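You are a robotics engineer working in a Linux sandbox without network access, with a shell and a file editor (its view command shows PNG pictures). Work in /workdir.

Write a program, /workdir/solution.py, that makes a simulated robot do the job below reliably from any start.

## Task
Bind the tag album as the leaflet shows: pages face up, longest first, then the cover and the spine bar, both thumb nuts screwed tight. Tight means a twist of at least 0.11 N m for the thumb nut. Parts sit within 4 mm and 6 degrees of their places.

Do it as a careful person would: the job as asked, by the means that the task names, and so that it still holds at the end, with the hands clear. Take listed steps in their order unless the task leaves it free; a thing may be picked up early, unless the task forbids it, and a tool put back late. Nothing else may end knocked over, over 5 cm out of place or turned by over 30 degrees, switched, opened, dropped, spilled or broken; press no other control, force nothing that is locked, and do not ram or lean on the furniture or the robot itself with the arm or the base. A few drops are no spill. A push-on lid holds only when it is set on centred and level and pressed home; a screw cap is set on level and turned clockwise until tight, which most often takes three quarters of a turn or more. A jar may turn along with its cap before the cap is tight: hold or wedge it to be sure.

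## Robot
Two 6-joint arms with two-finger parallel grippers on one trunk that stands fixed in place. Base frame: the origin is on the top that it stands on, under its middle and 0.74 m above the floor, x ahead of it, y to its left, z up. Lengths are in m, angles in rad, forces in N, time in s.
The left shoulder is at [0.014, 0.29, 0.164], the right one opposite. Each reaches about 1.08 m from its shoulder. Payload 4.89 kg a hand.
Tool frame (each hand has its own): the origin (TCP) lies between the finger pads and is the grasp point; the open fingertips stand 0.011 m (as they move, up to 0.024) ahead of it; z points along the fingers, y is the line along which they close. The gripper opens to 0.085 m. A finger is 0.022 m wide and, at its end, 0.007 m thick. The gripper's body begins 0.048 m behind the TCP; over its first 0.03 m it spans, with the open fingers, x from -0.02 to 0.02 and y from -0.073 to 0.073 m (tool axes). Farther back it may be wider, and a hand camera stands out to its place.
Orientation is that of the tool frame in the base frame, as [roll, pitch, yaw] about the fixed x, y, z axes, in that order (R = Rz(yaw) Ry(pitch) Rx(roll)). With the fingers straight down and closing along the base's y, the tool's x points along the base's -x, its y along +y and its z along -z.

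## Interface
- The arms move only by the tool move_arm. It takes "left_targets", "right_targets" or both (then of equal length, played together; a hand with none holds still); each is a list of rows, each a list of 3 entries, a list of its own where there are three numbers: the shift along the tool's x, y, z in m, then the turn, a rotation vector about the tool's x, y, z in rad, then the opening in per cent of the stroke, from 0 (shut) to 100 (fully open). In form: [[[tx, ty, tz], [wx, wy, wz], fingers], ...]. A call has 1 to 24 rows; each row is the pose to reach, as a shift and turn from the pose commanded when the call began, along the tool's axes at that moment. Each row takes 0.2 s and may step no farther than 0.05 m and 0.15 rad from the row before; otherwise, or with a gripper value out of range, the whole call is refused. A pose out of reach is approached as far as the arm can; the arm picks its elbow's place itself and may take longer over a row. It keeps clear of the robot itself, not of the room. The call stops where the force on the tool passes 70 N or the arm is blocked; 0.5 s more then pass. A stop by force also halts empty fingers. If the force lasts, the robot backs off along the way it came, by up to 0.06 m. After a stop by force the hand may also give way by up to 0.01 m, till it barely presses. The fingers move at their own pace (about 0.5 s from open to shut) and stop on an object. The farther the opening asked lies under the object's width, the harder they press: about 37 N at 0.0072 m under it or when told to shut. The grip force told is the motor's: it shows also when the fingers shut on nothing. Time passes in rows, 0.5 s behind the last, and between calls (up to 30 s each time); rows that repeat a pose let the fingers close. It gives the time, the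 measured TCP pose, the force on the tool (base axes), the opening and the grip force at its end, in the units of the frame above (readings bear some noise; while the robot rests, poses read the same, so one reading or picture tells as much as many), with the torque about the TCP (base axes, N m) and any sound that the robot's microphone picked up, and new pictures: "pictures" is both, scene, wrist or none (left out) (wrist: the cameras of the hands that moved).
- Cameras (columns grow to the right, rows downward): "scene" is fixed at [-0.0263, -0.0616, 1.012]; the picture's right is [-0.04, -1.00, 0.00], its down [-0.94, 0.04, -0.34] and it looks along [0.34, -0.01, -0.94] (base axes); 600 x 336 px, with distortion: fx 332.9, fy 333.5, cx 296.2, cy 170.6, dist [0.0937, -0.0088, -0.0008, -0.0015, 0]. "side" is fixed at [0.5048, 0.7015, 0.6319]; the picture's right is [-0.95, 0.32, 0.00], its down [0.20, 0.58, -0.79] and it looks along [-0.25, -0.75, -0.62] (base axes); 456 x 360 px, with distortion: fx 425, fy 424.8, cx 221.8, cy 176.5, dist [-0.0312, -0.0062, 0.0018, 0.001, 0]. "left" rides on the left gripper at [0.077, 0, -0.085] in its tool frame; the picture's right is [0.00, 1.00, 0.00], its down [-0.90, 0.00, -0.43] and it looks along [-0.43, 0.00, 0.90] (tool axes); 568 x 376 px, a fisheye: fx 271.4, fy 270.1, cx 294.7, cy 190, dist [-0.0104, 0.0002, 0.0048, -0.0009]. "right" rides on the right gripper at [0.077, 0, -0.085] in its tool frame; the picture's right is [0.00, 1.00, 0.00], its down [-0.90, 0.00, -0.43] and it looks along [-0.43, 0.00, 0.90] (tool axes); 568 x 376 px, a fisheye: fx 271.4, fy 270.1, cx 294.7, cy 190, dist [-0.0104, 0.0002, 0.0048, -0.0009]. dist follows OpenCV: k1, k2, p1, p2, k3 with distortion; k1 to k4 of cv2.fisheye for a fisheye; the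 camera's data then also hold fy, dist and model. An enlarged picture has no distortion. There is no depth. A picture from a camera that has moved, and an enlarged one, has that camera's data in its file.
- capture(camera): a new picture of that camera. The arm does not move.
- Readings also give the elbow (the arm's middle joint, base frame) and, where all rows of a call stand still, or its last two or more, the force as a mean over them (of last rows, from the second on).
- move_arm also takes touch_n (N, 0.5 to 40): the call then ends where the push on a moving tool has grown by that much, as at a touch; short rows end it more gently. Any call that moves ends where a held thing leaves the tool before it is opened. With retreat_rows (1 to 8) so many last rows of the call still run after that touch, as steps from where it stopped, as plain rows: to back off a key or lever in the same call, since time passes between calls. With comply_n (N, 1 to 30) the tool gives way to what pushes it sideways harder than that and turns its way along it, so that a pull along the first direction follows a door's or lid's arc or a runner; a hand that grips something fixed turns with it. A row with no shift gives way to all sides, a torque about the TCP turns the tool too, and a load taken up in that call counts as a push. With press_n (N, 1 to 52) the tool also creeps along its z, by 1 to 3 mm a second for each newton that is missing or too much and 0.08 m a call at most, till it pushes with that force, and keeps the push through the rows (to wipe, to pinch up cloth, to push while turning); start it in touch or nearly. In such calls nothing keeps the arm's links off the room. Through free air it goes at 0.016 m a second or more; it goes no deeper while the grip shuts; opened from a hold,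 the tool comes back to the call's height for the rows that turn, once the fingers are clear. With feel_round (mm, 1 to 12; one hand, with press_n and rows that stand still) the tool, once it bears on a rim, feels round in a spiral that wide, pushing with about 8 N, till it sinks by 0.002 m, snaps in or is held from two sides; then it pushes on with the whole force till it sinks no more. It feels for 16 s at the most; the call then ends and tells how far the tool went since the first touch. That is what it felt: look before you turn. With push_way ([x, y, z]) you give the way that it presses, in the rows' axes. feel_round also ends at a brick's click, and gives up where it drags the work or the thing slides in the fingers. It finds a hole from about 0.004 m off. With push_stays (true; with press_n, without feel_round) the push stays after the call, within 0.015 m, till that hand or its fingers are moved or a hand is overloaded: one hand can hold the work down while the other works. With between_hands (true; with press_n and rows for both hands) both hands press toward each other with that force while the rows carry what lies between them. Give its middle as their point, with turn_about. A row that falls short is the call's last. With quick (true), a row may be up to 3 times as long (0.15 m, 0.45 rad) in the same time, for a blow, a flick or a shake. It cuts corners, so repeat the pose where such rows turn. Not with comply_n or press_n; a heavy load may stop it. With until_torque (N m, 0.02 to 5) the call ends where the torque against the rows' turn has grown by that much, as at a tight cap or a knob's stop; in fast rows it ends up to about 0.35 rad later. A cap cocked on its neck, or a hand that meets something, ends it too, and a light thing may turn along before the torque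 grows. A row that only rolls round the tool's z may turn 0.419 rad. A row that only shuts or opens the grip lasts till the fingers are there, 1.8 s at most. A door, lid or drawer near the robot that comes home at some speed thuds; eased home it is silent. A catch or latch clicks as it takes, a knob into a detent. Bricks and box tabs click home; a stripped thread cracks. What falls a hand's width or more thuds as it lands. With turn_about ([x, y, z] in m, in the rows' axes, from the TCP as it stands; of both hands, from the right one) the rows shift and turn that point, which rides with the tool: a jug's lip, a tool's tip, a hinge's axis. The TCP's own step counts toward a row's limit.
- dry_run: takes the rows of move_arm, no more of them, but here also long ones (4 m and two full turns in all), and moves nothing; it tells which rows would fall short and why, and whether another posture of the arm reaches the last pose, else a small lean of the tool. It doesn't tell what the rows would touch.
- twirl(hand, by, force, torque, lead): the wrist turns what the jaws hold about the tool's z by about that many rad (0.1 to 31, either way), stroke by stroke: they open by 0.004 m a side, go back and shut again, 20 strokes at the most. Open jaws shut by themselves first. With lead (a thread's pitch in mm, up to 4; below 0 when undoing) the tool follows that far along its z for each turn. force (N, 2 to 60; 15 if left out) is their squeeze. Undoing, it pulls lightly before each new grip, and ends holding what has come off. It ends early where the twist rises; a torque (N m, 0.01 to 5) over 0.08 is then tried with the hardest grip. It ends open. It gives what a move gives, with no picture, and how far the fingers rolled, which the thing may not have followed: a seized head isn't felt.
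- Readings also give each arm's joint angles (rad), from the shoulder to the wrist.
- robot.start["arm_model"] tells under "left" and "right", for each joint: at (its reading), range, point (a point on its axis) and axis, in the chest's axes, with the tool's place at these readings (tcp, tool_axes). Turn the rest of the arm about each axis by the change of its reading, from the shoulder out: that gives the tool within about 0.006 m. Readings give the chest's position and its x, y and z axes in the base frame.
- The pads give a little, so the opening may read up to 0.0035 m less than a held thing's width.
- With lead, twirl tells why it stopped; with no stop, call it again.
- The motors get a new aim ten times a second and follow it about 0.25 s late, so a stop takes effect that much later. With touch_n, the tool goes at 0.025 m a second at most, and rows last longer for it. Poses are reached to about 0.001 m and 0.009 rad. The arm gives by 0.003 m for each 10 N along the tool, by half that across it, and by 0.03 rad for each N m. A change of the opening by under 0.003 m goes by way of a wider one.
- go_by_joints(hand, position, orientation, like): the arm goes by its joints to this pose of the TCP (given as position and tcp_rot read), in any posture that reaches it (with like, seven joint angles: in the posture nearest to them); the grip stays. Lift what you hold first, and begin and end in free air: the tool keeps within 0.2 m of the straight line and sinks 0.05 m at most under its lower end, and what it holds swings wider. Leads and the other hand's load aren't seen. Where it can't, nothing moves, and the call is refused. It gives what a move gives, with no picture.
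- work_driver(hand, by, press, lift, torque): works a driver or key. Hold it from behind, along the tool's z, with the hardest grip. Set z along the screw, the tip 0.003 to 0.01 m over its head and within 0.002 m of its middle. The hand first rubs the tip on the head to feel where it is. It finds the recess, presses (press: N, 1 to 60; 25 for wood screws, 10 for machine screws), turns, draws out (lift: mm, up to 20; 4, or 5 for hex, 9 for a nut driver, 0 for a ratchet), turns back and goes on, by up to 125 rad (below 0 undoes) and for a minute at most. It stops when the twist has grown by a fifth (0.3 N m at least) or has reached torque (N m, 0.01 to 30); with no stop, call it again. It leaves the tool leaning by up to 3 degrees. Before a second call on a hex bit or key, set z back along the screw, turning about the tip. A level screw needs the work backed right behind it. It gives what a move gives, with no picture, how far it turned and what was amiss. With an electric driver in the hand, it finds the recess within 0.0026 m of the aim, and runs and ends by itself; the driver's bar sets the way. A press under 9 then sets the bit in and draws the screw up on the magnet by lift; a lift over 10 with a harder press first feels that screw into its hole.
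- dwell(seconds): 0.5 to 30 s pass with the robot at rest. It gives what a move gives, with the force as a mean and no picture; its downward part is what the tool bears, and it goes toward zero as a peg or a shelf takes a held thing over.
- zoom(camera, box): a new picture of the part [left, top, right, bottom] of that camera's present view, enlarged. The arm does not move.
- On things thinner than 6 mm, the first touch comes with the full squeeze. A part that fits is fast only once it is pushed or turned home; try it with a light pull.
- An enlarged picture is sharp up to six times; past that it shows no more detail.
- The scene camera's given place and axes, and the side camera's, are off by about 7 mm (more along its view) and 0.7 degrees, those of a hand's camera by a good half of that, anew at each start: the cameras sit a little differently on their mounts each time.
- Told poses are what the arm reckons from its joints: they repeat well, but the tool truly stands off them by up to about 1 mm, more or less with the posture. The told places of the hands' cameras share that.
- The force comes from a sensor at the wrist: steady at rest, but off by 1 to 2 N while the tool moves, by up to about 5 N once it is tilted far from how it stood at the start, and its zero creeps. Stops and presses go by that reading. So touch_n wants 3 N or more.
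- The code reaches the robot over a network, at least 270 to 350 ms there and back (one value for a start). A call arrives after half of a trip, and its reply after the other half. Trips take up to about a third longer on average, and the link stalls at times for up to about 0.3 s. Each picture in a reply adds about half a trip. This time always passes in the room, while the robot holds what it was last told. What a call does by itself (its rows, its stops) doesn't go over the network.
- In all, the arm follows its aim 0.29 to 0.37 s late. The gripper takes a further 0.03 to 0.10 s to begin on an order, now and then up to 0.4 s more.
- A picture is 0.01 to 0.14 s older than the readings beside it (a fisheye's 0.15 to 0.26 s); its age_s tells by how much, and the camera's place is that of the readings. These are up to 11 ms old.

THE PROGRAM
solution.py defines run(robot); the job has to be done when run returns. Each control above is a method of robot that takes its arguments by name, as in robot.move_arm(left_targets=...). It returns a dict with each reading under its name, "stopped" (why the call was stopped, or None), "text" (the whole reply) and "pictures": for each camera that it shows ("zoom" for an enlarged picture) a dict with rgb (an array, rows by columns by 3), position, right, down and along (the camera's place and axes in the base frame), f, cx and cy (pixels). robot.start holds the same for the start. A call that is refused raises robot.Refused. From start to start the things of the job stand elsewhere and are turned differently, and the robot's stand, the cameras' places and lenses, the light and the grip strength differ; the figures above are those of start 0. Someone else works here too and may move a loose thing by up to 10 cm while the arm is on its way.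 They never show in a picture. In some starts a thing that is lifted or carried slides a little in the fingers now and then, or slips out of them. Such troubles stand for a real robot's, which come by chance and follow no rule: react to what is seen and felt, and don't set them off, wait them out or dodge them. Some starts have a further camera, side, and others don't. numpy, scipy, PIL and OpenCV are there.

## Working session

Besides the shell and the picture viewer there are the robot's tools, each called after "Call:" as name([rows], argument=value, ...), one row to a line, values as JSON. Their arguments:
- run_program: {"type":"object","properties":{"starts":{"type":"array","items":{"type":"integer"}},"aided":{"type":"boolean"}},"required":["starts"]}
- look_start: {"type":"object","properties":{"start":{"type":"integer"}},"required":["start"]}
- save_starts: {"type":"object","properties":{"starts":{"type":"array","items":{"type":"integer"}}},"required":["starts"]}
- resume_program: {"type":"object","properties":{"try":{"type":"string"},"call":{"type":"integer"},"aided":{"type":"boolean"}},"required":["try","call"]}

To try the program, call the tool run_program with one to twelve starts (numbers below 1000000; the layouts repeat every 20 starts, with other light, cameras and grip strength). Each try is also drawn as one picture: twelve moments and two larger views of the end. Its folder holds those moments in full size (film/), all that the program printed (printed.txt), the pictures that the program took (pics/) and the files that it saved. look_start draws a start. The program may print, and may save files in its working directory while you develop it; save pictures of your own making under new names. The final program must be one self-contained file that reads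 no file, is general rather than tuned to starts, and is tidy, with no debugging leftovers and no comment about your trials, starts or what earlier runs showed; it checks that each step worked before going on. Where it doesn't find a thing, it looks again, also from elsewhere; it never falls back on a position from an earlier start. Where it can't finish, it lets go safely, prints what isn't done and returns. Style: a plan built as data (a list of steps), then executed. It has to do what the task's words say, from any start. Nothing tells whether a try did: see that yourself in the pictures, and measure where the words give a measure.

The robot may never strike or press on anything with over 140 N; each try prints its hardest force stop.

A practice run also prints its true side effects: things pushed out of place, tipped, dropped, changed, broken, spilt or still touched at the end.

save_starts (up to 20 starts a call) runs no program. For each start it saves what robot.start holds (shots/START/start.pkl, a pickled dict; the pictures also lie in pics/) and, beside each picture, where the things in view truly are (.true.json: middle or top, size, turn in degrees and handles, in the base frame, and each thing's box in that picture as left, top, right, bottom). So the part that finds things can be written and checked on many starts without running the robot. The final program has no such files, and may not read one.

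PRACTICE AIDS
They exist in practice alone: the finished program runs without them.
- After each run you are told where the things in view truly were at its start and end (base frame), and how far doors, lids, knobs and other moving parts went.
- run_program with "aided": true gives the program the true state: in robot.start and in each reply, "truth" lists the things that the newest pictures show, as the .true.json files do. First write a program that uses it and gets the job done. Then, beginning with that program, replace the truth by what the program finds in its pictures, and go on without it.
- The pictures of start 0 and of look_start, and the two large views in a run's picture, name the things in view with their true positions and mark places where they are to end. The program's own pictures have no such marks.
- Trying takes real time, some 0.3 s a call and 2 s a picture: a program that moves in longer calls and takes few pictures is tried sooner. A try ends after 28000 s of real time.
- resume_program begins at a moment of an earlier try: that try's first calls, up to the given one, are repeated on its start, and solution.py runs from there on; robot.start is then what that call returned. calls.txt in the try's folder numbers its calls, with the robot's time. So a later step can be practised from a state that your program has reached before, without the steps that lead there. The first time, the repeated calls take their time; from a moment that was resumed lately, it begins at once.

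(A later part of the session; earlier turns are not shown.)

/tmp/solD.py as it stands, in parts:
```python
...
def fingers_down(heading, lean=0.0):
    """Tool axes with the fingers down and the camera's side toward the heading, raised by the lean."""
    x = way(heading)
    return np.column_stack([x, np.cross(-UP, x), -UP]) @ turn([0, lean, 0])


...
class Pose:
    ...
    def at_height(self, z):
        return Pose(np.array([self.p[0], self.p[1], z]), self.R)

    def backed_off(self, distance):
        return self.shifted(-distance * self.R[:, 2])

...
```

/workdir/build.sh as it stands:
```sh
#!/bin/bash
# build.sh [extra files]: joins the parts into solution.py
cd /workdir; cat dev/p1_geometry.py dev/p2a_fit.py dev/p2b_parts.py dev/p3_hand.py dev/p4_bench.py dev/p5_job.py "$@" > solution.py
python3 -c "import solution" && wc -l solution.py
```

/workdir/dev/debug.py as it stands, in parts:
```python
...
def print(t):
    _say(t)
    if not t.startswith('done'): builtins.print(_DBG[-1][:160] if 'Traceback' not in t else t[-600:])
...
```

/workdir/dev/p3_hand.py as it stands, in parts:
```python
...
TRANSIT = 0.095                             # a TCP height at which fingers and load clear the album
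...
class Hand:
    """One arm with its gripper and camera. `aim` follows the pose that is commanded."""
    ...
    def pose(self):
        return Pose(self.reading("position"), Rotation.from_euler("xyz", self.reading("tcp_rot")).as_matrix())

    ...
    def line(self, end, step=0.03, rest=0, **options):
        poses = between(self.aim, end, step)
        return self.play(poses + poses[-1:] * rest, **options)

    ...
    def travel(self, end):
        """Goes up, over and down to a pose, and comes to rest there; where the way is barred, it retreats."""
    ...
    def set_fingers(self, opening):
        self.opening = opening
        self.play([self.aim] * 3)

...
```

```bash
cd /workdir && cat dev/p5_job.py
```

```text
# ---------------------------------------------------------------- the job

PAGES = 6
HOVER = 0.004               # a part waits this far over the posts
SEATED = 0.0025             # and is home when it lies no farther over its seat
TIP_OVERHANG = 0.0065       # how far the fingertips reach below a plate
NUT_GRIP = 0.0205           # from the TCP to the middle of a nut in the fingers
NUT_OPENING = 2 * NUT_RADIUS + PLAY
PITCH = 0.001
TIGHT, SNUG = 0.12, 0.16    # the least twist that is accepted, and the one that is aimed at
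NUDGES = MM * np.array([[0, 0, 0], [-0.7, 0, 0], [0.8, 0, 0], [0, 0.9, 0], [0, -0.9, 0], [-1.6, 0, 0], [1.6, 0, 0]])
AROUND = [1.3 * MM * way(heading) for heading in np.arange(6) * np.pi / 3] + [np.zeros(3)]
STEEP, TURNING_ROWS = 1.4, 16       # a plate that is turned over is stood on the board at this angle
RIB_HEIGHT = 0.009


class Job(Bench):
    """The steps of the plan. Each begins by looking at how things are, so that it can be tried again."""

    # getting ready

    def make_room(self):
        for hand in (self.other, self.hand):
            hand.rise(0.33)
            hand.move(Pose(np.array([min(hand.aim.p[0], 0.56), hand.aim.p[1], 0.38]), hand.aim.R))
        self.other.park()
        self.hand.stand_by()

    def calibrate(self, name):
        """Finds how a hand's camera truly sits, by looking at one label from all round."""
        if self.hand.name != name:
            self.change_hands()
        hand = self.hand
        plates = next(filter(None, (labelled_plates(view) for view in self.search(MID_BENCH))), None)
        if not plates:
            raise Trouble("no label is to be found")
        plates.sort(key=lambda plate: 10 * hand.strain(plate.pose.p) + np.linalg.norm(plate.pose.p - MID_BENCH))
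        plate = plates[self.doubts % len(plates)]
        label, edges = rectangle(*LABELS[plate.kind], 0.45 * MM), plate.edges[plate.edges[:, 0, 0] < -0.012]
        middle = plate.pose.at(label.mean(axis=0))
        plane = hand.plane(Pose(middle, fingers_down(0)))
        views, poses = [], []
        for roll, height, lean in ((0.9, 0.13, 0), (0.9, 0.075, 0), (0.9, 0.08, 0.4), (2.5, 0.075, 0),
                                   (4.1, 0.075, 0), (4.1, 0.08, 0.4)):
            station = Pose(middle + height * UP, fingers_down(plane + roll, lean))
            if self.choose([(0, [station])], STROKE):
                hand.travel(station)
                view = hand.look(plate.pose.at(label), 0.03)
                guesses = [pose for pose in rectangle_poses(view, label) if pose.R[:, 0] @ plate.pose.R[:, 0] > 0.9]
                match = best_fit(edges, [view], guesses, 2 * MM, FREE)
                if match.support > 0.7:
                    views.append(view)
                    poses.append(match.pose)
        error, misfit = camera_error(views, poses, label) if len(views) >= 5 else (None, np.inf)
        if misfit > 0.5 * MM:
            self.doubts += 1
            raise Trouble("the views of the label do not agree")
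        hand.camera_error = error

    def survey(self):
        """Finds all the parts and sorts the pages by their length."""
        views, seen = [], []
        bar = Plate("bar", 0.0197, lip=0.00985)
        for stations in SWEEPS:
            for view in self.sweep(stations):
                views.append(view)
                seen += labelled_plates(view)
                bar.pose = bar.pose or find_plate(bar, view)
            plates = distinct_plates(seen)
            pages = sorted((plate for plate in plates if plate.kind == "page"), key=lambda page: -page.length)
            covers = [plate for plate in plates if plate.kind == "cover"]
            self.back = find_back(views)
            if len(pages) == PAGES and len(covers) == 1 and bar.pose and self.back:
                break
        else:
            raise Trouble("not all parts are to be found")
        self.plates = pages + covers + [bar]
        for plate in self.plates:
            plate.home = level(plate.pose.p, plate.pose.heading)
        self.far_limit = max(plate.pose.at(plate.corners())[:, 0].max() for plate in self.plates) + 0.04
        spots = [spot for view in views for spot in self.loose_spots(view)]
        self.note_nuts([spot for spot in spots if not any(plate.covers(spot) for plate in self.plates)])

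    def measure_back(self):
        view = self.view_of(self.back.at(BACK_CORNERS), 0.015, self.back.heading)
        close = self.hand.look([self.back.at(POST_HEIGHT * UP)], 0.035)
        match = fit(BACK_EDGES, [view, close], self.back, 2 * MM, FLAT)
        if match.support < 0.5:
            self.doubts += 1
            self.back = find_back(list(self.sweep(SWEEPS[0]))) or self.back
            raise Trouble("the back is not where it seemed to be")
        self.back = level(match.pose.p, match.pose.heading)
        self.hand.back_height = self.back.p[2]
        self.view_album()

    # pages, cover and bar

    def height_on_posts(self, plate):
        """How far over its seat a plate hangs face up on both posts; None if it does not."""
        holes = (self.back.inverse() @ plate.pose).at([[0, y, 0] for y in POSTS])
        gaps = np.abs(holes[:, 0]), np.abs(np.sort(holes[:, 1]) - POSTS)
        right_way = plate.kind == "bar" or plate.pose.R[:, 0] @ self.back.R[:, 0] > 0.8
        below_tips = holes[:, 2].max() - THICKNESS < POST_HEIGHT - MM
        if np.max(gaps) < 2 * MM and plate.pose.tilt < 0.5 and right_way and below_tips:
            return float(holes[:, 2].max() - (self.stacked + 1) * THICKNESS)
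        return None

    @staticmethod
    def section(plate, shift=0.0):
        x = plate.centre[0] + shift
        return plate.pose.at([[x, y, z] for y in (-WIDTH / 2, WIDTH / 2) for z in (0, -THICKNESS)])

    def plate_grasps(self, plate):
        """Ways to take a plate across its width, as (cost, poses)."""
        pitch = np.arcsin(plate.pose.R[2, 0])
        shifts = (0,) if plate.kind == "bar" else (0, 0.015, -0.015, 0.03, -0.03)
        options = []
        for end, share, shift in product((1, -1), (1, 0) if abs(pitch) > 0.1 else (1,), shifts):
            lean = np.clip(share * end * pitch, LEAST_LEAN, MOST_LEAN)
            axes = fingers_down(heading_of(end * plate.pose.R[:, 0]), lean)
            section = self.section(plate, shift) @ axes
            middle = (section.min(axis=0) + section.max(axis=0)) / 2
            middle[2] = section[:, 2].max() + TIP_OVERHANG - tip_depth(np.ptp(section[:, 1]))
            grasp = Pose(axes @ middle, axes)
            backward = end < 0 and plate.kind != "bar"
            cost = 10 * abs(shift) + (1 - share) * abs(pitch) + backward + self.roll_cost(grasp)
            options.append((cost, [grasp.backed_off(0.04), grasp]))
        return options

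    def pick_plate(self, plate, options):
        """Grips a plate in the best of these ways, and gives the poses that are to follow."""
        poses = self.choose_grasp(options, WIDTH + PLAY, plate)
        if not poses:
            raise self.out_of_reach(plate.pose.at(plate.centre), plate)
        approach, grasp, *onward = poses
        width = float(np.ptp(self.section(plate) @ grasp.R[:, 1]))
        self.hand.opening = width + PLAY
        self.hand.travel(approach)
        self.grip(plate, grasp, width)
        if plate.kind == "bar" and self.held.R[0, 0] < 0:
            self.held = self.held @ TURNED_ROUND
        return onward

    def route_to_posts(self, plate):
        """A plate that lies past either end of the album is lined up with it before it passes over it."""
        x = (self.back.inverse() @ plate.pose).p[0]
        past_an_end = x - plate.length > 0.02 or x + BACK_LENGTH < -0.02
        places = [[x, 0, 0], [0, 0, 0]] if past_an_end else [[0, 0, 0]]
        return [self.back @ level(place, 0) @ self.held.inverse() for place in places]

    def measure_in_hand(self, plate):
        guess = self.hand.pose @ self.held
        view = self.hand.look(guess.at(plate.corners()), 0.010)
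        guesses = [guess.shifted(-z * UP) for z in (0, 0.004)]
        pose = find_plate(plate, view, guesses)
        if plate.kind == "bar":       # its rounded rim misleads, and its holes are what counts
            guesses = [guess @ level(MM * np.array(shift), 0) for shift in product((-3, 0, 3), (-1, 1), (-4, -2, 0, 2))]
            guesses += [Pose(pose.p, guess.R)] if pose else []
            match = best_fit(BAR_HOLES, [view], guesses, 2 * MM, GRIPPED, tries=len(guesses))
            pose = match.pose if match.support > 0.7 else None
        if not pose:
            raise Trouble(f"{plate} does not show in the fingers")
        self.held = self.hand.pose.inverse() @ pose

    def thread_plate(self, plate):
        """Lowers the plate's holes over the posts and lets it go."""
        hand = self.hand
        for nudge in NUDGES:
            self.measure_in_hand(plate)
            over = self.back @ level(nudge + (POST_HEIGHT + THICKNESS + HOVER) * UP, 0) @ self.held.inverse()
            if over.tilt < np.pi - 0.3:
                raise Trouble(f"{plate} sits askew in the fingers")
            hand.move(over, step=0.005, rest=1)
            drop = POST_HEIGHT + HOVER - self.stacked * THICKNESS - 0.002
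            hand.line(over.shifted(-drop * UP), step=0.004, touch_n=5)
            if over.p[2] - hand.pose.p[2] > HOVER + (0.002 if plate.kind == "bar" else 0.004):
                self.let_go()
                hand.rise()
                return
            hand.move(over, rest=1)
        raise Trouble(f"{plate} does not go over the posts")

    def turning_path(self, plate, end):
        """The poses that take a plate by one end, swing it past the upright and lay it over on its ribs."""
        along, arm = way(heading_of(end * plate.pose.R[:, 0])), plate.length - 0.013
        start = plate.pose.at(plate.centre) + (plate.length / 2 - arm) * along

        def tool(pivot, lean):
            return Pose(pivot, fingers_down(heading_of(-along), lean)).backed_off(tip_depth(WIDTH) - 0.006)

        finish = plate.home.at(plate.centre) + (plate.length / 2 - 0.023) * along
        raising, laying = [], []
        for share in np.linspace(1, 0, TURNING_ROWS):     # the free end is dragged a little, never pushed
            behind = arm * (1 - np.cos(share * STEEP)) + 0.03 * share ** 3
            height = max(arm * np.sin(share * STEEP) - RIB_HEIGHT - THICKNESS / 2, 0.003)
            laying.append((finish - behind * along + height * UP, share * (np.pi - STEEP - 0.4)))
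        for share in np.linspace(0, 1, TURNING_ROWS):
            angle = share * (np.pi - STEEP)
            height = 0.012 + arm * np.sin(min(angle, np.pi / 2))
            raising.append((start + share * (laying[0][0] - start) * [1, 1, 0] + height * UP, angle - 0.4))
        return [tool(start, -0.4).backed_off(0.04), tool(start, -0.4)] + [tool(*row) for row in raising + laying]

    def turn_over(self, plate):
        """Turns a plate like the page of a book: its free end rests on the board while it pivots in the fingers."""
        hand, obstacles = self.hand, self.obstacles(but=plate)
        paths = [self.turning_path(plate, end) for end in (1, -1)]
        path = self.pick_plate(plate, [(sum(struck(pose, WIDTH + PLAY, obstacles).any() for pose in path), path)
                                       for path in paths])
        raising, laying = path[:TURNING_ROWS], path[TURNING_ROWS:]
        hand.arrived(raising[-1], hand.play(raising + raising[-1:]))
        hand.line(laying[0].shifted(-0.006 * UP), step=0.003, touch_n=3)
        offset = np.clip(hand.pose.p[2] - laying[0].p[2], -0.006, 0.012) * UP
        hand.play([pose.shifted(share * offset) for pose, share in zip(laying, np.linspace(1, 0, TURNING_ROWS))])
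        self.let_go()
        hand.rise()
        plate.pose = plate.home

    def bring(self, plate):
        """Takes a plate to the posts, or first to its ribs if it is face down or lies badly in the fingers."""
        if self.stacked and all(hand.strain(plate.home.at(plate.centre)) >= 1 for hand in (self.hand, self.other)):
            previous = self.plates[self.stacked - 1]      # neither hand can work there, and these ribs are free
            plate.home = previous.home @ level(previous.centre - plate.centre, 0)
        off = (plate.home.inverse() @ plate.pose).at(plate.centre) - plate.centre
        in_line = abs(plate.pose.R[:, 0] @ plate.home.R[:, 0]) > 0.98
        if plate.pose.tilt > np.pi - 0.1 and in_line and np.linalg.norm(off) < 0.015:
            self.turn_over(plate)
            return
        self.pick_plate(plate, self.plate_grasps(plate))
        if self.held.tilt < np.pi - 0.2:
            self.put_plate_back()
        else:
            self.carry(*self.route_to_posts(plate))
            self.thread_plate(plate)

    def settle(self, plate, alone):
        """Frees a plate that hangs on the posts: squares it up with the pile, or grips it alone and shakes it down."""
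        hand, x = self.hand, max(plate.centre[0], -0.016)
        tips = plate.pose.at([x, 0, -THICKNESS]) if alone else self.seat(self.stacked).at([x, 0, -2 * THICKNESS])
        grasp = Pose(tips + tip_depth(WIDTH) * UP, fingers_down(self.back.heading))
        hand.opening = WIDTH + PLAY
        hand.travel(grasp.at_height(TRANSIT))
        hand.line(grasp, step=0.004, touch_n=4)
        hand.set_fingers(WIDTH - 0.0065)
        if alone:
            hand.play([hand.aim.shifted(nudge) for nudge in AROUND], press_n=3)
        hand.set_fingers(WIDTH + PLAY)
        hand.rise()

    def feel_top(self, x):
        """The height at which the fingertips meet the album at this place on its middle line."""
        hand = self.hand
        hand.opening = 0.006
        press = Pose(self.seat(self.stacked).at([x, 0, tip_depth(0)]), fingers_down(self.back.heading))
        hand.travel(press.at_height(TRANSIT))
        hand.line(press.shifted(-2 * THICKNESS * UP), step=0.003, touch_n=5)
        height = hand.pose.p[2]
        hand.rise()
        return height

    def seated(self, plate, height):
        """The bar is too small to show a gap beneath it, so its step over the cover is felt."""
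        if plate.kind == "bar":
            return abs(self.feel_top(0) - self.feel_top(-0.025) - THICKNESS) < 1.3 * MM
        return height < SEATED

    def stack(self, index):
        plate = self.plates[index]
        for round_number in range(8):
            self.locate_plate(plate)
            height = self.height_on_posts(plate)
            if height is None:
                self.bring(plate)
            elif self.seated(plate, height):
                self.stacked = index + 1
                return
            else:
                self.settle(plate, alone=round_number % 3 == 2)
        raise Trouble(f"{plate} does not come to lie on its seat")

    # nuts

    def nut_on(self, post):
        """The pose of a nut that sits on this post, as seen from where the hand is, or None."""
        view = self.hand.look([self.back.at([0, post, POST_HEIGHT + 0.002])], 0.02)
        guesses = [self.back @ level([0, post, z], 0) for z in np.arange(0.039, 0.046, 0.002)]
        pose = fit_nut([view], guesses, 1.5 * MM)
        return pose if pose and pose.tilt < 0.2 and np.linalg.norm((pose.p - guesses[0].p)[:2]) < 0.003 else None

    def check_post(self, post):
        """The pose of the nut on a post, or None; a nut that should be there is looked for from several sides."""
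        for _ in range(3 if post in self.capped else 1):
            self.view_album()
            nut = self.nut_on(post)
            if nut:
                self.capped.add(post)
                return nut
            self.doubts += post in self.capped
        self.capped.discard(post)
        return None

    def nut_grasps(self, nut):
        """Ways to take a nut across its sides, the cheaper the more upright it can then be set down.

        One that lies with no room at its sides is taken slantwise or by its ends, to bring it into the open.
        """
        upright = nut.pose.tilt < 0.1
        axis = UP if upright else nut.pose.R[:, 2]
        ground = nut.pose.at(nut.bulk)[:, 2].min()
        options = []
        for heading in (self.back.heading if upright else heading_of(axis)) + np.arange(24) * np.pi / 12:
            matching = np.clip(-np.arctan2(axis @ way(heading), axis[2]), LEAST_LEAN, MOST_LEAN)
            slantwise = abs(np.cross(UP, way(heading)) @ axis) > 0.15
            leans = {round(lean, 2) for lean in (matching, LEAST_LEAN, 0, 0.35, MOST_LEAN)}
            for lean, shift in product(leans, (0, 0.005, -0.005) if upright or slantwise else (0,)):
                axes = fingers_down(heading, lean)
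                grasp = Pose(nut.pose.p, axes) @ level([shift, 0, -NUT_GRIP], 0)
                lowest = grasp.at([[x, 0, tip_depth(2 * NUT_RADIUS)] for x in (-0.011, 0.011)])[:, 2].min()
                grasp = grasp.shifted(max(ground + 0.0015 - lowest, 0) * UP)
                askew = np.arctan2(axes[:, 0] @ axis, -axes[:, 2] @ axis)
                left_over = abs(askew - np.clip(askew, LEAST_LEAN, MOST_LEAN))
                cost = 5 + abs(axes[:, 1] @ axis) if slantwise else 3 * left_over + (abs(askew) > 0.1)
                cost += 0.5 * abs(lean) + 60 * abs(shift) + self.roll_cost(grasp)
                options.append((cost, [grasp.backed_off(0.04), grasp]))
        return options

    def pick_nut(self, goal):
        """Finds a nut, checks its pose from the hand's way in as well, and grips it."""
        views = [self.locate_nut(goal)]
        hand, nut = self.hand, self.nuts[0]
        for _ in range(3):
            poses = self.choose_grasp(self.nut_grasps(nut), NUT_OPENING, nut)
            if not poses:
                raise self.out_of_reach(nut.pose.p, "the nut")
            hand.opening = 0.04
            hand.travel(poses[0])
            views = [views[-1], hand.look([nut.pose.p], 0.018)]
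            before, pose = nut.pose, fit_nut(views, [nut.pose], 2 * MM)
            if pose and pose.R[:, 2] @ before.R[:, 2] > 0.99:
                nut.pose = pose
                hand.set_fingers(NUT_OPENING)
                leeway = 0.0 if pose.tilt < 0.1 else 2 * NUT_RADIUS - NUT_HEIGHT
                self.grip(nut, poses[-1].shifted(pose.p - before.p), 2 * NUT_RADIUS, leeway)
                return
            pose = pose or find_nut(views[-1], before.p)
            if not pose:
                self.doubts += 1
                self.tried.append(poses[-1])
                raise Trouble("the nut is no longer where it was")
            nut.pose = pose
        raise Trouble("the views of the nut do not agree")

    def thread_nut(self, post):
        """Measures the nut in the fingers, lowers it until the post's tip is in its hole and lets it go."""
        hand, tip = self.hand, self.back.at([0, post, POST_HEIGHT])
        mouth, axes = np.array([0, 0, -NUT_HEIGHT / 2]), fingers_down(self.back.heading)
        over = Pose(tip + HOVER * UP - axes @ self.held.at(mouth), axes)
        if not self.choose([(0, [over])], NUT_OPENING, but=self.load):
            raise self.out_of_reach(tip, "the post")
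        self.carry(over)
        guess = hand.pose @ self.held
        view = hand.look([guess.p], 0.016)
        pose = fit_nut([view], [guess.shifted(z * MM * UP) for z in (0, -3, -6)], 2 * MM) or find_nut(view, guess.p)
        if not pose:
            raise Trouble("the nut does not show in the fingers")
        self.held = hand.pose.inverse() @ pose
        if pose.tilt > 0.25:
            raise Trouble("the nut sits askew in the fingers")
        axes = swing(pose.R[:, 2], UP) @ hand.pose.R if pose.tilt > 0.05 else hand.aim.R
        over = Pose(tip + HOVER * UP - axes @ self.held.at(mouth), axes)
        hand.move(over, step=0.005, rest=1)
        hand.line(over.shifted(-(HOVER + 0.007) * UP), step=0.002, touch_n=4)
        if over.p[2] - hand.pose.p[2] < HOVER + 1.5 * MM:
            self.feel_for_hole(over.at_height(hand.pose.p[2]))
        self.let_go()
        hand.rise(TRANSIT + 0.005)

    def feel_for_hole(self, first):
        """Tries places round the first touch until the nut sinks. It is barely lifted, as it may have caught."""
        hand = self.hand
        for nudge in AROUND:
            raised = first.shifted(nudge + 1.2 * MM * UP)
            hand.play([hand.aim.at_height(raised.p[2]), raised])
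            hand.line(raised.shifted(-0.006 * UP), step=0.002, touch_n=4)
            if hand.pose.p[2] < first.p[2] - 1.5 * MM:
                return

    def set_nut_on(self, post):
        """Sets a loose nut on a post, unless one is there."""
        for _ in range(6):
            if self.check_post(post):
                return
            self.pick_nut(self.back.at([0, post, 0]))
            if self.held.tilt < np.pi - 0.15:
                self.stand_nut_up()
            else:
                self.thread_nut(post)
                self.capped.add(post)
                if self.check_post(post):
                    self.nuts.pop(0)
                    return
        raise Trouble("the nut does not come to sit on its post")

    def fasten(self, post):
        """Puts a nut on a post, spins it down on the bar and turns it tight."""
        self.set_nut_on(post)
        self.use_hand_at(self.back.at([0, post, 0]))
        hand, seat = self.hand, self.seat(self.stacked - 1).p[2] + NUT_HEIGHT / 2
        for _ in range(8):
            nut = self.nut_on(post) or self.check_post(post)
            if not nut:
                raise Trouble("the nut is not on its post")
            hand.opening = NUT_OPENING
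            grasp = Pose(nut.p + NUT_GRIP * UP, fingers_down(self.back.heading))
            if hand.pose.p[2] > grasp.p[2] + 0.01:
                hand.travel(grasp.at_height(TRANSIT + 0.005))
                hand.arrived(grasp, hand.line(grasp, step=0.004, touch_n=5))
            else:
                hand.play(hand.arc(hand.aim, grasp, 0.005))
            if nut.p[2] < seat + 1.5 * MM and hand.wrench(SNUG) > TIGHT:
                hand.rise(TRANSIT + 0.005)
                return
            hand.twirl(min(2 * np.pi * max(nut.p[2] - seat, 0) / PITCH + 8, 22), SNUG - 0.01, PITCH)
        raise Trouble("the nut does not get tight")

    # the end, and after trouble

    def withdraw(self):
        self.hand.stand_by()

    def free_hand(self):
        """Puts down what the hand holds, notes where a lost part fell, and goes up."""
        hand = self.hand
        try:
            if hand.holding and isinstance(self.load, Nut):
                self.stand_nut_up()
            elif hand.holding:
                self.put_plate_back()
        except Trouble as trouble:
            print(f"the part could not be put back: {trouble}")
            if hand.holding:
                hand.line(hand.aim.at_height(0.015), step=0.004, touch_n=3)
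        if self.load:
            lost = self.load
            self.let_go()
            lost.pose = lost.pose.at_height(min(lost.pose.p[2], 0.02))
        elif hand.pose.p[2] < TRANSIT - 2 * MM:
            hand.set_fingers(min(hand.width + PLAY, STROKE))
            hand.line(hand.aim.backed_off(max(CARRY_FLOOR + tip_depth(0) - hand.pose.p[2], 0)))
        if hand.pose.p[2] < TRANSIT - 2 * MM:
            hand.line(hand.aim.at_height(TRANSIT))

    def recover(self):
        self.free_hand()
        if self.hand.back_height:
            self.locate_album()


ATTEMPTS = 10
PLAN = [
    ("make room for one hand to work", Job.make_room, ()),
    ("calibrate the right hand's camera", Job.calibrate, ("right",)),
    ("find the parts", Job.survey, ()),
    ("measure the back with the right hand", Job.measure_back, ()),
    ("calibrate the left hand's camera", Job.calibrate, ("left",)),
    ("measure the back with the left hand", Job.measure_back, ()),
    *[(f"put page {index + 1} on the posts", Job.stack, (index,)) for index in range(PAGES)],
    ("put the cover on", Job.stack, (PAGES,)),
    ("put the spine bar on", Job.stack, (PAGES + 1,)),
    ("screw the first nut tight", Job.fasten, (POSTS[0],)),
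    ("screw the second nut tight", Job.fasten, (POSTS[1],)),
    ("check the first nut again", Job.fasten, (POSTS[0],)),
    ("take the hand away", Job.withdraw, ()),
]


def carry_out(job, title, step, arguments):
    """Tries one step until it works; tells whether it did."""
    job.doubts = 0
    for attempt in range(ATTEMPTS):
        try:
            if attempt:
                job.recover()
            step(job, *arguments)
            print(f"done: {title}")
            return True
        except (Trouble, cv2.error, np.linalg.LinAlgError) as trouble:
            print(f"trouble ({title}): {trouble}")
    return False


def run(robot):
    job = Job(robot)
    for number, (title, step, arguments) in enumerate(PLAN):
        if not carry_out(job, title, step, arguments):
            print("NOT DONE: " + "; ".join(title for title, _, _ in PLAN[number:]))
            if carry_out(job, "let go", Job.free_hand, ()):
                carry_out(job, *PLAN[-1])
            return
```

```bash
cd /workdir && cat dev/p4_bench.py; echo ------; cat /tmp/x_ret.py; echo ------; cat /tmp/x_probe.py; echo -----; cat /tmp/mkload.py; echo ----; cat runs/044_start15200/dbg.txt | tail -60
```

```text
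# ---------------------------------------------------------------- looking, gripping and carrying

SWEEPS = [[(0.32, y, 0.20) for y in (-0.20, -0.03, 0.14, 0.31)],      # where the TCP stands for a search
          [(0.28, y, 0.23) for y in (0.36, 0.22, 0.08, -0.06)] + [(0.40, y, 0.22) for y in (0.05, -0.12, -0.30)]]
MID_BENCH = np.array([0.36, 0.03, 0.02])
GLANCES = (0, 0.4, -0.4, 0.8, -0.8)     # how the hand is turned for another look at a thing
LEAST_LEAN, MOST_LEAN = -0.43, 0.70     # beyond these the camera or the wrist comes too near the bench
CARRY_FLOOR = 0.032                     # a load passes over the loose parts at this height
PLAY = 0.010                            # by how much the open fingers stand wider than a part

# The foot of the robot's mast, and the near rim of the board in the axes of the back.
MAST = np.concatenate([[[x, y, 0.1] for x in np.linspace(-0.1, 0.08, 23) for y in np.linspace(-0.032, 0.032, 9)],
                       circle(0.055, 0.045, sides=48), circle(0.025, 0.14), circle(0.02, 0.2)])
BOARD_RIM = np.array([[x, y, -0.006] for x in np.arange(-0.47, 0.33, 0.005) for y in (0.130, 0.122, 0.114)])


def struck(pose, opening, points, margin=0.0):
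    """Which points the hand would meet, or miss by less than the margin, on its way along the fingers to this pose."""
    half = opening / 2
    boxes = [(-0.012, 0.012, half - MM, half + 0.009, tip_depth(opening) - 0.004),      # fingers
             (-0.008, 0.008, half, half + 0.015, tip_depth(opening) - 0.009),           # their backs
             (-0.020, 0.020, half, half + 0.030, -0.015),                               # knuckles
             (-0.040, 0.040, 0, 0.073, -0.045),                                         # body
             (0.040, 0.110, 0, 0.035, -0.055)]                                          # camera
    x, y, z = pose.inverse().at(points).T
    return np.any([(x > x0 - margin) & (x < x1 + margin) & (abs(y) >= y0) & (abs(y) < y1 + margin) & (z < end + margin)
                   for x0, x1, y0, y1, end in boxes], axis=0)


class Bench:
    """What is known of the things on the bench, and the means to look at them and to move them."""

    def __init__(self, robot):
        readings = dict(robot.start)
        self.hand, self.other = (Hand(robot, name, readings) for name in ("right", "left"))
        self.back = None
        self.plates = []          # in the order in which they are bound
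        self.stacked = 0
        self.nuts = []            # loose ones, where they were last seen
        self.capped = set()       # the posts that bear a nut
        self.far_limit = 0.56     # the leaflet and a shelf stand behind the parts
        self.load = self.held = None
        self.doubts = 0           # looks that showed nothing
        self.tried = []           # the grasps since a part was last put down

    # room

    def fixtures(self):
        """Points on what stands tall."""
        slope = [[self.far_limit + z / 2, y, z] for y in np.arange(-0.5, 0.5, 0.02) for z in np.arange(0, 0.2, 0.02)]
        return np.concatenate([slope, MAST])

    def obstacles(self, but):
        """Points on all that the hand should keep off."""
        points = [self.fixtures()]
        if self.back:
            points += [self.back.at(BOARD_RIM), self.back.at(face_points(LIP - BACK_LENGTH, LIP, 0))]
            points += [self.back.at(circle(NUT_RADIUS if y in self.capped else 0.003, z, y, 12))
                       for y in POSTS for z in np.arange(0, POST_HEIGHT + 0.006, 0.004)]
        points += [plate.supports for plate in self.plates]
        points += [thing.pose.at(thing.bulk) for thing in self.plates + self.nuts if thing is not but]
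        return np.concatenate(points)

    def choose(self, options, opening, but=None):
        """Of (cost, poses) options, the poses of the cheapest that is clear and in reach, or None."""
        hand, obstacles, fixtures = self.hand, self.obstacles(but), self.fixtures()
        options = [(cost + 10 * struck(poses[-1], opening, obstacles).any(), poses) for cost, poses in options
                   if hand.suits(poses[-1]) and not struck(poses[-1], opening, fixtures).any()]
        for _, poses in sorted(options, key=lambda option: option[0]):
            path = hand.route(poses[0]) + poses[1:]
            hits = np.array([struck(pose, opening, fixtures) for pose in path])
            if not np.any(hits & ~hits[0]) and hand.reaches(path):
                return poses
        return None

    def choose_grasp(self, options, opening, thing):
        """Chooses among poses that begin with an approach and a grasp, shunning tight grasps and failed ones."""
        obstacles = self.obstacles(but=thing)

        def drawback(grasp):
            tightness = sum(struck(grasp, opening, obstacles, margin).any() for margin in (0.002, 0.004))
            near = [tried.R.T @ grasp.R for tried in self.tried
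                    if np.linalg.norm(tried.at([0, 0, 0.02]) - grasp.at([0, 0, 0.02])) < 0.012]
            return 2.5 * tightness + 2 * sum(1 + (axes[0, 0] > 0.95) for axes in near if abs(axes[1, 1]) > 0.95)

        return self.choose([(cost + drawback(poses[1]), poses) for cost, poses in options], opening, thing)

    def out_of_reach(self, point, what):
        self.hand.misses.append(point)
        return Trouble(f"{what} is out of the {self.hand.name} hand's reach")

    def roll_cost(self, pose):
        """Grows with the wrist's roll from the pose over the album, and a little toward the ends of its range."""
        roll = self.hand.roll(pose)
        return 0.05 * abs(roll - self.hand.roll(self.over_album())) + 0.01 * abs(roll - np.pi)

    def over_album(self, spin=0.0):
        spot = self.back @ level([0, 0, 0], spin)
        return Pose(spot.at([-0.055, 0, 0]), fingers_down(spot.heading)).at_height(TRANSIT)

    def change_hands(self):
        self.hand.park()
        self.hand, self.other = self.other, self.hand
        self.hand.stand_by()
        if self.hand.back_height:
            self.back = self.back.at_height(self.hand.back_height)
            self.view_album()

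    def use_hand_at(self, point, goal=None):
        """Changes hands if the other one is better placed to work there, and then at the goal."""
        def strain(hand):
            return hand.strain(point) + (0 if goal is None else 0.3 * hand.strain(goal))

        if strain(self.other) < strain(self.hand) - 0.015:
            self.change_hands()

    # looking

    @property
    def glance(self):
        return GLANCES[self.doubts % len(GLANCES)]

    def view_of(self, points, margin, heading, z=TRANSIT):
        """Goes over these points, with the camera as near that heading as may be, and looks."""
        middle = np.mean(points, axis=0)
        options = []
        for aside in (0, 0.05, 0.1):
            for spin in np.arange(-5, 7) * np.pi / 6:
                side = heading + self.glance + spin
                pose = Pose(middle - aside * way(side), fingers_down(side)).at_height(z)
                options.append((abs(spin) + 30 * aside, [pose]))
        poses = self.choose(options, STROKE)
        if not poses:
            raise self.out_of_reach(middle, f"a view of {middle.round(2)}")
        self.hand.opening = STROKE
        self.hand.travel(poses[0])
        return self.hand.look(points, margin)

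    def view_round(self, point):
        return self.view_of([point], 0.14, np.pi / 2, z=0.17)

    def sweep(self, stations):
        """Views that together cover the bench."""
        for x, y, z in stations:
            station = Pose(np.array([x, y, z]), fingers_down(np.pi / 2))
            poses = self.choose([(shift, [station.shifted([shift, 0, 0])]) for shift in (0, 0.04, 0.08)], STROKE)
            if poses:
                self.hand.opening = STROKE
                self.hand.travel(poses[0])
                yield self.hand.look([[x - 0.29, y - 0.1, 0.01], [x + 0.22, y + 0.16, 0.01]], 0)

    def search(self, point):
        """Ever more views: first round a point, then of the whole bench, then from other places."""
        yield self.view_round(point)
        for stations in SWEEPS:
            yield from self.sweep(stations)

    def view_album(self):
        """Looks at the spine end and follows the posts, for the back has some play in its brackets."""
        self.hand.opening = max(self.hand.opening, 0.065)
        self.hand.travel(self.over_album(self.glance))
        view = self.hand.look(self.back.at([[0, 0, POST_HEIGHT], [-0.085, 0, THICKNESS * self.stacked]]), 0.035)
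        self.follow_posts(view)
        return view

    def follow_posts(self, view):
        """Fits the back to the tips of its bare posts; tells whether they show."""
        bare = [y for y in POSTS if y not in self.capped]
        if not bare:
            return False
        guesses = [self.back @ level([x * MM, y * MM, 0], 0) for x in (-1.5, 0, 1.5) for y in (-1.5, 0, 1.5)]
        slack = (0.005, 0.005, 0.0001, 0.001, 0.001, 0.03 if len(bare) > 1 else 0.001)
        match = best_fit(post_edges(bare, 0.007), [view], guesses, 0.8 * MM, slack, tries=9)
        if match.support > 0.6:
            self.back = level(match.pose.p, match.pose.heading)
        return match.support > 0.6

    def locate_album(self):
        """Makes sure of the album's place; if it has been shifted, finds it by its uppermost sheet."""
        known, view = self.back, self.view_album()
        if self.follow_posts(view):
            return
        top = self.plates[min(self.stacked, len(self.plates) - 1) - 1] if self.stacked else None
        for view in chain([view], self.search(known.p)):
            pose = find_plate(top, view, [top.pose]) if top else find_back([view])
            if pose and pose.tilt < 0.1:
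                self.back = level(pose.p, pose.heading).at_height(known.p[2])
                if self.follow_posts(self.view_album()) or top:
                    for index, plate in enumerate(self.plates[:self.stacked]):
                        plate.pose = self.seat(index)
                    return
                self.back = known

    def seat(self, index):
        return self.back @ level((index + 1) * THICKNESS * UP, 0)

    def close_look(self, plate):
        """The plate's pose as seen from over the place where it should be, or None."""
        if np.linalg.norm((plate.pose.p - self.back.p)[:2]) < 0.005:
            view, seat = self.view_album(), self.seat(self.stacked)
            return find_plate(plate, view, [plate.pose] + [seat.shifted(z * UP) for z in (0, 0.003, 0.006)])
        middle, heading = plate.pose.at(plate.centre), plate.pose.heading
        self.use_hand_at(middle)
        if plate.kind == "bar":
            heading = min(heading, heading + np.pi, key=lambda side: self.roll_cost(Pose(middle, fingers_down(side))))
        return find_plate(plate, self.view_of(plate.pose.at(plate.corners()), 0.025, heading), [plate.pose])

    def locate_plate(self, plate):
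        """Measures a plate from close by, after a search if it is not where it was."""
        for _ in range(3):
            expected = plate.pose.at(plate.centre)
            pose = self.close_look(plate)
            if pose and np.linalg.norm((pose.at(plate.centre) - expected)[:2]) < 0.04:
                plate.pose = pose
                return
            if not pose:
                self.doubts += 1
                pose = next(filter(None, (find_plate(plate, view) for view in self.search(expected))), None)
            if not pose:
                break
            plate.pose = pose
        raise Trouble(f"{plate} is not to be found")

    def loose_spots(self, view):
        """Where the view seems to show nuts that are not on a post."""
        on_posts = [self.back.at([0, y, POST_HEIGHT]) for y in self.capped]
        return [spot for spot in nut_spots(view, on_posts) if spot[0] < self.far_limit + 0.03]

    def note_nuts(self, spots):
        """Lists the places of loose nuts, those that were seen most often first."""
        groups = sorted(clusters(spots, np.array, 0.025), key=len, reverse=True)
        self.nuts = [Nut(level(np.median(group, axis=0), 0)) for group in groups]

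    def nut_places(self):
        """Places to look for a nut: where one was seen, round that, and then all over the bench."""
        while self.nuts:
            last = self.nuts.pop(0).pose.p
            yield last
            yield from self.loose_spots(self.view_round(last))
        for stations in SWEEPS:
            self.note_nuts([spot for view in self.sweep(stations) for spot in self.loose_spots(view)])
            while self.nuts:
                yield self.nuts.pop(0).pose.p

    def locate_nut(self, goal):
        """Finds a loose nut and puts it first in the list; gives the view that shows it."""
        for place in self.nut_places():
            self.use_hand_at(place, goal)
            spots = self.loose_spots(self.view_of([place], 0.06, self.back.heading))
            for spot in sorted(spots, key=lambda spot: np.linalg.norm(spot - place))[:3]:
                view = self.hand.look([spot], 0.018)
                pose = find_nut(view, spot)
                if pose:
                    self.nuts = [Nut(pose)] + [nut for nut in self.nuts if np.linalg.norm(nut.pose.p - pose.p) > 0.02]
                    return view
            self.doubts += bool(spots)
        self.doubts += 1
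        raise Trouble("no loose nut is to be found")

    # handling

    def grip(self, thing, grasp, width, leeway=0.0):
        """Feels its way down to the grasp, shuts the fingers and checks that they hold about that width."""
        hand = self.hand
        self.tried.append(grasp)
        hand.opening = width + PLAY
        hand.move(grasp.backed_off(0.02), step=0.015)
        if hand.line(grasp, step=0.004, touch_n=4):
            if (grasp.inverse() @ hand.pose).p[2] < -5.5 * MM:
                raise Trouble("something is in the fingers' way")
            hand.line(hand.aim.backed_off(tip_depth(width) - tip_depth(width + PLAY) + 0.5 * MM))
        hand.set_fingers(width - leeway - 0.0065)
        if abs(hand.width - width) > leeway + 0.0035:
            raise Trouble("the fingers have not caught the part")
        hand.holding = min(hand.width, width - leeway)
        self.load, self.held = thing, hand.pose.inverse() @ thing.pose

    def let_go(self):
        hand = self.hand
        if hand.holding:
            self.tried = []
        self.load.pose = hand.pose @ self.held
        self.load, hand.holding = None, 0.0
        hand.set_fingers(min(hand.width + PLAY, STROKE))

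    def carry(self, *stations):
        """Takes the load through these places, low over the bench and higher only near the album."""
        hand = self.hand
        tips = [[x, y * (hand.width / 2 + 0.008), tip_depth(hand.width)] for x in (-0.011, 0.011) for y in (-1, 1)]
        bulk = np.concatenate([self.held.at(self.load.bulk), tips])
        top = self.back.p[2] + POST_HEIGHT + (0.012 if self.capped else 0.005)

        def at_safe_height(pose):
            points = pose.at(bulk)
            off = abs(self.back.inverse().at(points) - BACK_CORNERS.mean(axis=0))[:, :2]
            gap = np.linalg.norm(np.maximum(off - [BACK_LENGTH / 2, WIDTH / 2], 0), axis=1).min()
            return pose.shifted((np.interp(gap, [0.025, 0.065], [top, CARRY_FLOOR]) - points[:, 2].min()) * UP)

        lifted = hand.aim.backed_off(0.015)
        path = [lifted.at_height(max(lifted.p[2], at_safe_height(lifted).p[2]))]
        hand.move(path[0], step=0.015)
        for station in stations:
            path += [at_safe_height(pose) for pose in hand.arc(path[-1], station.at_height(path[-1].p[2]), 0.025)]
        rows = [pose for one, other in zip(path, path[1:]) for pose in between(one, other, 0.03)]
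        hand.arrived(path[-1], hand.play(rows + rows[-1:]))

    def set_down(self, options, opening):
        """Carries the load to the best of these tool poses, lowers it there until it touches and lets go."""
        poses = self.choose([(cost, [tool.at_height(TRANSIT), tool]) for cost, tool in options], opening, self.load)
        if not poses:
            raise Trouble("there is no place in reach to put the part down")
        self.carry(poses[-1])
        self.hand.line(poses[-1].shifted(-0.012 * UP), step=0.004, touch_n=3)
        self.let_go()
        self.hand.move(self.hand.aim.backed_off(0.03))

    def put_plate_back(self):
        """Lays the plate in hand on the ribs that it came from."""
        plate = self.load
        face = self.held @ TURNED_OVER if self.held.R[2, 2] > 0 else self.held
        tools = [plate.home @ spin @ face.inverse() for spin in (ORIGIN, level([2 * plate.centre[0], 0, 0], np.pi))]
        tools = [pose for tool in tools for pose in (tool, Pose(tool.p, fingers_down(tool.heading)))]
        self.set_down([(rank, tool) for rank, tool in enumerate(tools) if tool.tilt > np.pi - 0.45], WIDTH + PLAY)

    def stand_nut_up(self):
        """Sets the nut in hand down in the open, in reach of both hands and as upright as a lean of the hand allows."""
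        axis = self.held.R[:, 2]
        lean = np.clip(np.arctan2(axis[0], -axis[2]), LEAST_LEAN, MOST_LEAN)
        obstacles, options = self.obstacles(but=self.load), []
        for plate, shift in product(self.plates[:-1], (-0.09, 0, 0.09)):
            spot = plate.home.at(plate.centre + [shift, 0, -0.004])
            room = np.linalg.norm((obstacles - spot)[:, :2], axis=1).min()
            strain = self.hand.strain(spot) + self.other.strain(spot)
            cost = 200 * max(0.05 - room, 0) + 30 * strain + 10 * abs(spot[0] - MID_BENCH[0])
            for heading in plate.home.heading + np.arange(4) * np.pi / 2:
                axes = fingers_down(heading, lean)
                tool = Pose(spot - axes @ self.held.p, axes)
                options.append((cost + np.linalg.norm(spot - self.load.pose.p) + self.roll_cost(tool), tool))
        self.set_down(options, 2 * NUT_RADIUS + PLAY)
------

_wrap(Hand, 'retreat', lambda s, r: _show(s.pose))
------

def run(robot):
    class F: start = {'arm_model': {'right': {'point': [[0.014, -0.29, 0]]}}}
    r = dict(robot.start); r.update(robot.dwell(seconds=0.5))
    h = Hand(F, 'right', r); h.robot = robot
    print(h.pose.p, np.degrees([h.pose.heading, h.pose.tilt]), r['right_joint angles'], r['right_elbow'], r['left_position'], r['left_joint angles'])
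    def dry(name, poses):
        print(name, '|', robot.dry_run(right_targets=h.rows(poses))['text'][:420].replace('\n', ' '))
    a = h.aim
    dry('up', [a.at_height(TRANSIT)])
    dry('back', [a.backed_off(0.03)])
    dry('back, up', [a.backed_off(0.03), a.backed_off(0.03).at_height(TRANSIT)])
    dry('up 0.15', [a.at_height(0.15)])
    h.line(a.backed_off(0.03)); print(h.pose.p, h.readings['text'][-300:])
    h.line(h.aim.at_height(TRANSIT)); print(h.pose.p, h.readings['text'][-300:])
-----
import re,sys,pickle
s=open('/tmp/x_load.py').read()
raw=open(f'/workdir/runs/{sys.argv[1]}/state.pkl','rb').read()
s=re.sub(r"fromhex\('[0-9a-f]+'\)",f"fromhex('{raw.hex()}')",s)
open('/tmp/x_load2.py','w').write(s)
----
[450s #281] STOP move_arm stopped in row 6 (right hand): TOUCH l [0.2939 0.1197 0.0802] w 0.0177
[451s #282] let_go tcp [293.9 119.7  80.2] hd 89.7 tilt 179.9 held [-0.6  0.9 22.6] hd 74.5 tilt 178.4
[454s #285] view_album back [276.9 119.6  13.6] hd 89.5 tilt 0.0 sup 0.90
[454s #286] pic63 nut [295.2 119.3  57.2] hd 89.5 tilt 1.5 sup 0.79 
[454s #286] check_post [295.2 119.3  57.2] hd 89.5 tilt 1.5
[454s #287] pic64 nut [295.2 119.3  57.1] hd 89.5 tilt 1.3 sup 0.80 
[520s #290] twirl None rolled 15.882 strokes 6 tcp [293.7 118.2  75.3] hd 79.7 tilt 179.6
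[520s #291] pic65 nut [294.6 119.5  55.6] hd 89.5 tilt 0.8 sup 0.78 
[583s #293] twirl None rolled 15.882 strokes 6 tcp [294.  118.1  74.3] hd 79.4 tilt 179.4
[583s #294] pic66 nut [294.3 119.   53.4] hd 89.5 tilt 1.2 sup 0.73 
[611s #313] wrench 0.033 readings [0.02, 0.02, 0.0, 0.05, 0.05, 0.03, 0.02, 0.06, 0.04, 0.01, 0.04, 0.05, 0.03, 0.04, 0.03, 0.03] F 39.8
[646s #314] STOP twirl the twist at the wrist rose to the torque asked for [0.2932 0.1188 0.0731] w 0.0261
[646s #314] twirl None rolled 4.695 strokes 4 tcp [293.2 118.8  73.1] hd -151.9 tilt 179.7
[646s #315] pic67 nut [294.6 119.9  52.8] hd 89.5 tilt 1.1 sup 0.76 
[663s #323] wrench 0.170 readings [0.04, 0.01, 0.04, 0.05, 0.03, 0.04, 0.03, 0.03, 0.02, 0.02, 0.01, 0.0, 0.02, 0.0, 0.22, 0.02] F 40.0
[664s #324] done: screw the first nut tight
[667s #326] view_album back [276.6 119.8  13.6] hd 89.5 tilt 0.0 sup 0.90
[667s #327] pic69 nut None sup 0.30 
[667s #327] check_post None
[672s #331] pic71 nut [58.5 80.6  6.6] hd 0.0 tilt 0.7 sup 0.85 
[672s #334] choose: tried 3 [71.3 83.9 26.5] hd -165.5 tilt 139.9
[680s #337] pic72 nut [58.2 80.8  7.4] hd -0.0 tilt 0.2 sup 0.85 
[682s #338] try grip [71.  84.1 27.3] hd -165.5 tilt 139.9 thing [58.2 80.8  7.4] hd -0.0 tilt 0.2 y.axis 0.0
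[687s #341] grip tcp [71.3 84.2 27.4] hd -165.3 tilt 139.8 w 0.0177 F 22.4 held [-2.6  0.  24. ] hd -161.1 tilt 139.9
[695s #344] carry tcp [390.3 120.1  59.6] hd 89.9 tilt 140.0
[697s #345] STOP move_arm stopped in row 9 (right hand): TOUCH l [0.3903 0.1202 0.0355] w 0.0177
[700s #346] let_go tcp [390.2 120.2  35.4] hd 89.9 tilt 140.1 held [-2.6  0.  24. ] hd -161.1 tilt 139.9
[701s #347] stand_nut_up 
[705s #350] view_album back [276.6 119.7  13.6] hd 89.5 tilt 0.0 sup 0.90
[705s #351] pic74 nut None sup 0.29 
[705s #351] check_post None
[708s #355] pic76 nut [391.2 135.1  14.1] hd -0.1 tilt 0.8 sup 0.85 
[712s #358] pic77 nut [391.2 135.   13.6] hd -0.1 tilt 0.5 sup 0.82 
[714s #359] try grip [391.2 135.   34.1] hd 89.5 tilt 180.0 thing [391.2 135.   13.6] hd -0.1 tilt 0.5 y.axis 0.01
[720s #362] grip tcp [391.1 135.1  33.7] hd 89.5 tilt 179.9 w 0.0177 F 22.9 held [-0.2  0.1 20.1] hd 89.6 tilt 179.6
[724s #365] carry tcp [258.6 120.2  92.5] hd 89.4 tilt 179.8
[724s #366] pic78 nut [259.7 120.6  73.9] hd -0.2 tilt 1.3 sup 0.82 
[728s #368] STOP move_arm stopped in row 6 (right hand): TOUCH l [0.2575 0.1191 0.0761] w 0.0177
[730s #369] let_go tcp [257.5 119.   76.1] hd 89.4 tilt 179.7 held [ 0.5  1.1 18.6] hd 89.6 tilt 178.8
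[733s #372] view_album back [276.6 119.7  13.6] hd 89.5 tilt 0.0 sup 0.82
[733s #373] pic80 nut [258.4 119.6  57.1] hd 89.5 tilt 0.3 sup 0.88 
[733s #373] check_post [258.4 119.6  57.1] hd 89.5 tilt 0.3
[733s #374] pic81 nut [258.4 119.6  57.1] hd 89.5 tilt 0.3 sup 0.88 
[798s #377] twirl None rolled 15.708 strokes 6 tcp [257.  118.6  75.2] hd 89.8 tilt 178.9
[798s #378] pic82 nut [258.  119.8  56. ] hd 89.5 tilt 1.1 sup 0.82 
[861s #380] twirl None rolled 15.708 strokes 6 tcp [257.6 119.2  74.6] hd 89.2 tilt 179.5
[861s #381] pic83 nut [258.5 119.5  53.7] hd 89.5 tilt 1.2 sup 0.79 
[890s #400] wrench 0.027 readings [0.01, 0.01, 0.05, 0.04, 0.04, 0.04, 0.03, 0.03, 0.04, 0.04, 0.04, 0.02, 0.04, 0.05, 0.03, 0.02] F 40.1
[925s #401] STOP twirl the twist at the wrist rose to the torque asked for [0.2577 0.1188 0.0737] w 0.0273
[925s #401] twirl None rolled 4.922 strokes 4 tcp [257.7 118.8  73.7] hd -158.5 tilt 179.6
[925s #402] pic84 nut [258.9 119.8  52.7] hd 89.5 tilt 1.1 sup 0.80 
[946s #413] wrench 0.210 readings [0.02, 0.04, 0.05, 0.03, 0.02, 0.02, 0.03, 0.03, 0.03, 0.03, 0.06, 0.12, 0.07, 0.22, 0.28, 0.03] F 39.7
[947s #414] done: screw the second nut tight
[950s #416] view_album back [276.6 119.7  13.6] hd 89.5 tilt 0.0 sup 0.80
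[950s #417] pic86 nut [295.3 119.4  52.1] hd 89.5 tilt 0.6 sup 0.78 
[950s #417] check_post [295.3 119.4  52.1] hd 89.5 tilt 0.6
[950s #418] pic87 nut [296.  118.5  50.7] hd 89.2 tilt 8.9 sup 0.77 
[969s #428] wrench 0.163 readings [0.07, 0.22, 0.28, 0.03, 0.0, 0.02, 0.03, 0.03, 0.03, 0.03, 0.02, 0.03, 0.02, 0.18, 0.23, 0.02] F 39.1
[970s #429] done: check the first nut again
[973s #430] done: take the hand away
```

```bash
cd /workdir && sed -n 312,332p runs/042_start15200/calls.txt | cut -c1-260; cat runs/042_start15200/printed.txt | head -40; ls runs | tail -8
```

```text
312 642.4 s zoom
313 643.0 s zoom
314 644.3 s dry_run
315 644.6 s dry_run
316 645.0 s dry_run
317 645.3 s dry_run
318 645.7 s dry_run
319 646.0 s dry_run
320 646.3 s dry_run
321 650.1 s move_arm
322 651.7 s move_arm
323 652.0 s zoom
324 654.6 s move_arm
325 656.0 s move_arm
326 657.2 s move_arm
327 659.1 s move_arm
328 660.9 s move_arm
329 662.2 s move_arm
330 663.4 s move_arm
331 664.6 s move_arm
332 666.4 s move_arm
done: make room for one hand to work
done: calibrate the right hand's camera
done: find the parts
done: measure the back with the right hand
done: calibrate the left hand's camera
done: measure the back with the left hand
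done: put page 1 on the posts
done: put page 2 on the posts
done: put page 3 on the posts
done: put page 4 on the posts
done: put page 5 on the posts
done: put page 6 on the posts
done: put the cover on
done: put the spine bar on
done: screw the first nut tight
trouble (screw the second nut tight): the nut is no longer where it was
trouble (screw the second nut tight): the right hand did not get to [0.09  0.128 0.095]: out of reach
trouble (screw the second nut tight): the right hand did not get to [0.09  0.128 0.095]: out of reach
trouble (screw the second nut tight): the right hand did not get to [0.09  0.127 0.095]: out of reach
trouble (screw the second nut tight): the right hand did not get to [0.09  0.127 0.095]: out of reach
trouble (screw the second nut tight): the right hand did not get to [0.09  0.127 0.095]: out of reach
trouble (screw the second nut tight): the right hand did not get to [0.09  0.127 0.095]: out of reach
trouble (screw the second nut tight): the right hand did not get to [0.09  0.127 0.095]: out of reach
trouble (screw the second nut tight): the right hand did not get to [0.09  0.127 0.095]: out of reach
trouble (screw the second nut tight): the right hand did not get to [0.09  0.127 0.095]: out of reach
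NOT DONE: screw the second nut tight; check the first nut again; take the hand away
done: let go
trouble (take the hand away): the right hand did not get to [0.09  0.127 0.095]: out of reach
trouble (take the hand away): the right hand did not get to [0.09  0.127 0.095]: out of reach
trouble (take the hand away): the right hand did not get to [0.09  0.127 0.095]: out of reach
trouble (take the hand away): the right hand did not get to [0.09  0.127 0.095]: out of reach
trouble (take the hand away): the right hand did not get to [0.09  0.127 0.095]: out of reach
trouble (take the hand away): the right hand did not get to [0.09  0.127 0.095]: out of reach
trouble (take the hand away): the right hand did not get to [0.09  0.127 0.095]: out of reach
trouble (take the hand away): the right hand did not get to [0.09  0.127 0.095]: out of reach
trouble (take the hand away): the right hand did not get to [0.09  0.127 0.095]: out of reach
trouble (take the hand away): the right hand did not get to [0.09  0.127 0.095]: out of reach
042_start15605
042_start15707
042_start15808
042_start15909
042_start16015
042_start16103
043_start15200
044_start15200
```

```bash
cd /workdir && mkdir -p keep/d11 && cp dev/p*.py keep/d11/ && cat > /tmp/x_probe2.py <<'EOF'


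def run(robot):
    class F: start = {'arm_model': {'right': {'point': [[0.014, -0.29, 0]]}}}
    r = dict(robot.start); r.update(robot.dwell(seconds=0.5))
    h = Hand(F, 'right', r); h.robot = robot
    def show(t): print(t, h.pose.p.round(4), np.degrees([h.pose.heading, h.pose.tilt]).round(1), len(h.stations), h.readings['text'][:120].replace('\n', ' '))
    show('start')
    album = Pose(np.array([0.275, 0.063, 0.095]), fingers_down(np.pi / 2))
    nut = Pose(np.array([0.11, 0.085, 0.095]), fingers_down(np.pi))
    h.stations = [album, album, nut, nut, h.aim.at_height(TRANSIT)]
    h.set_fingers(0.05)
    h.line(h.aim.backed_off(0.03)); show('backed')
    h.line(h.aim.at_height(TRANSIT)); show('up')
    for i in range(3):
        try:
            h.travel(album); show('arrived'); break
        except Trouble as t:
            print('trouble', t); show('after retreat')
EOF
./build.sh /tmp/x_probe2.py
```

```text
1702 solution.py
```

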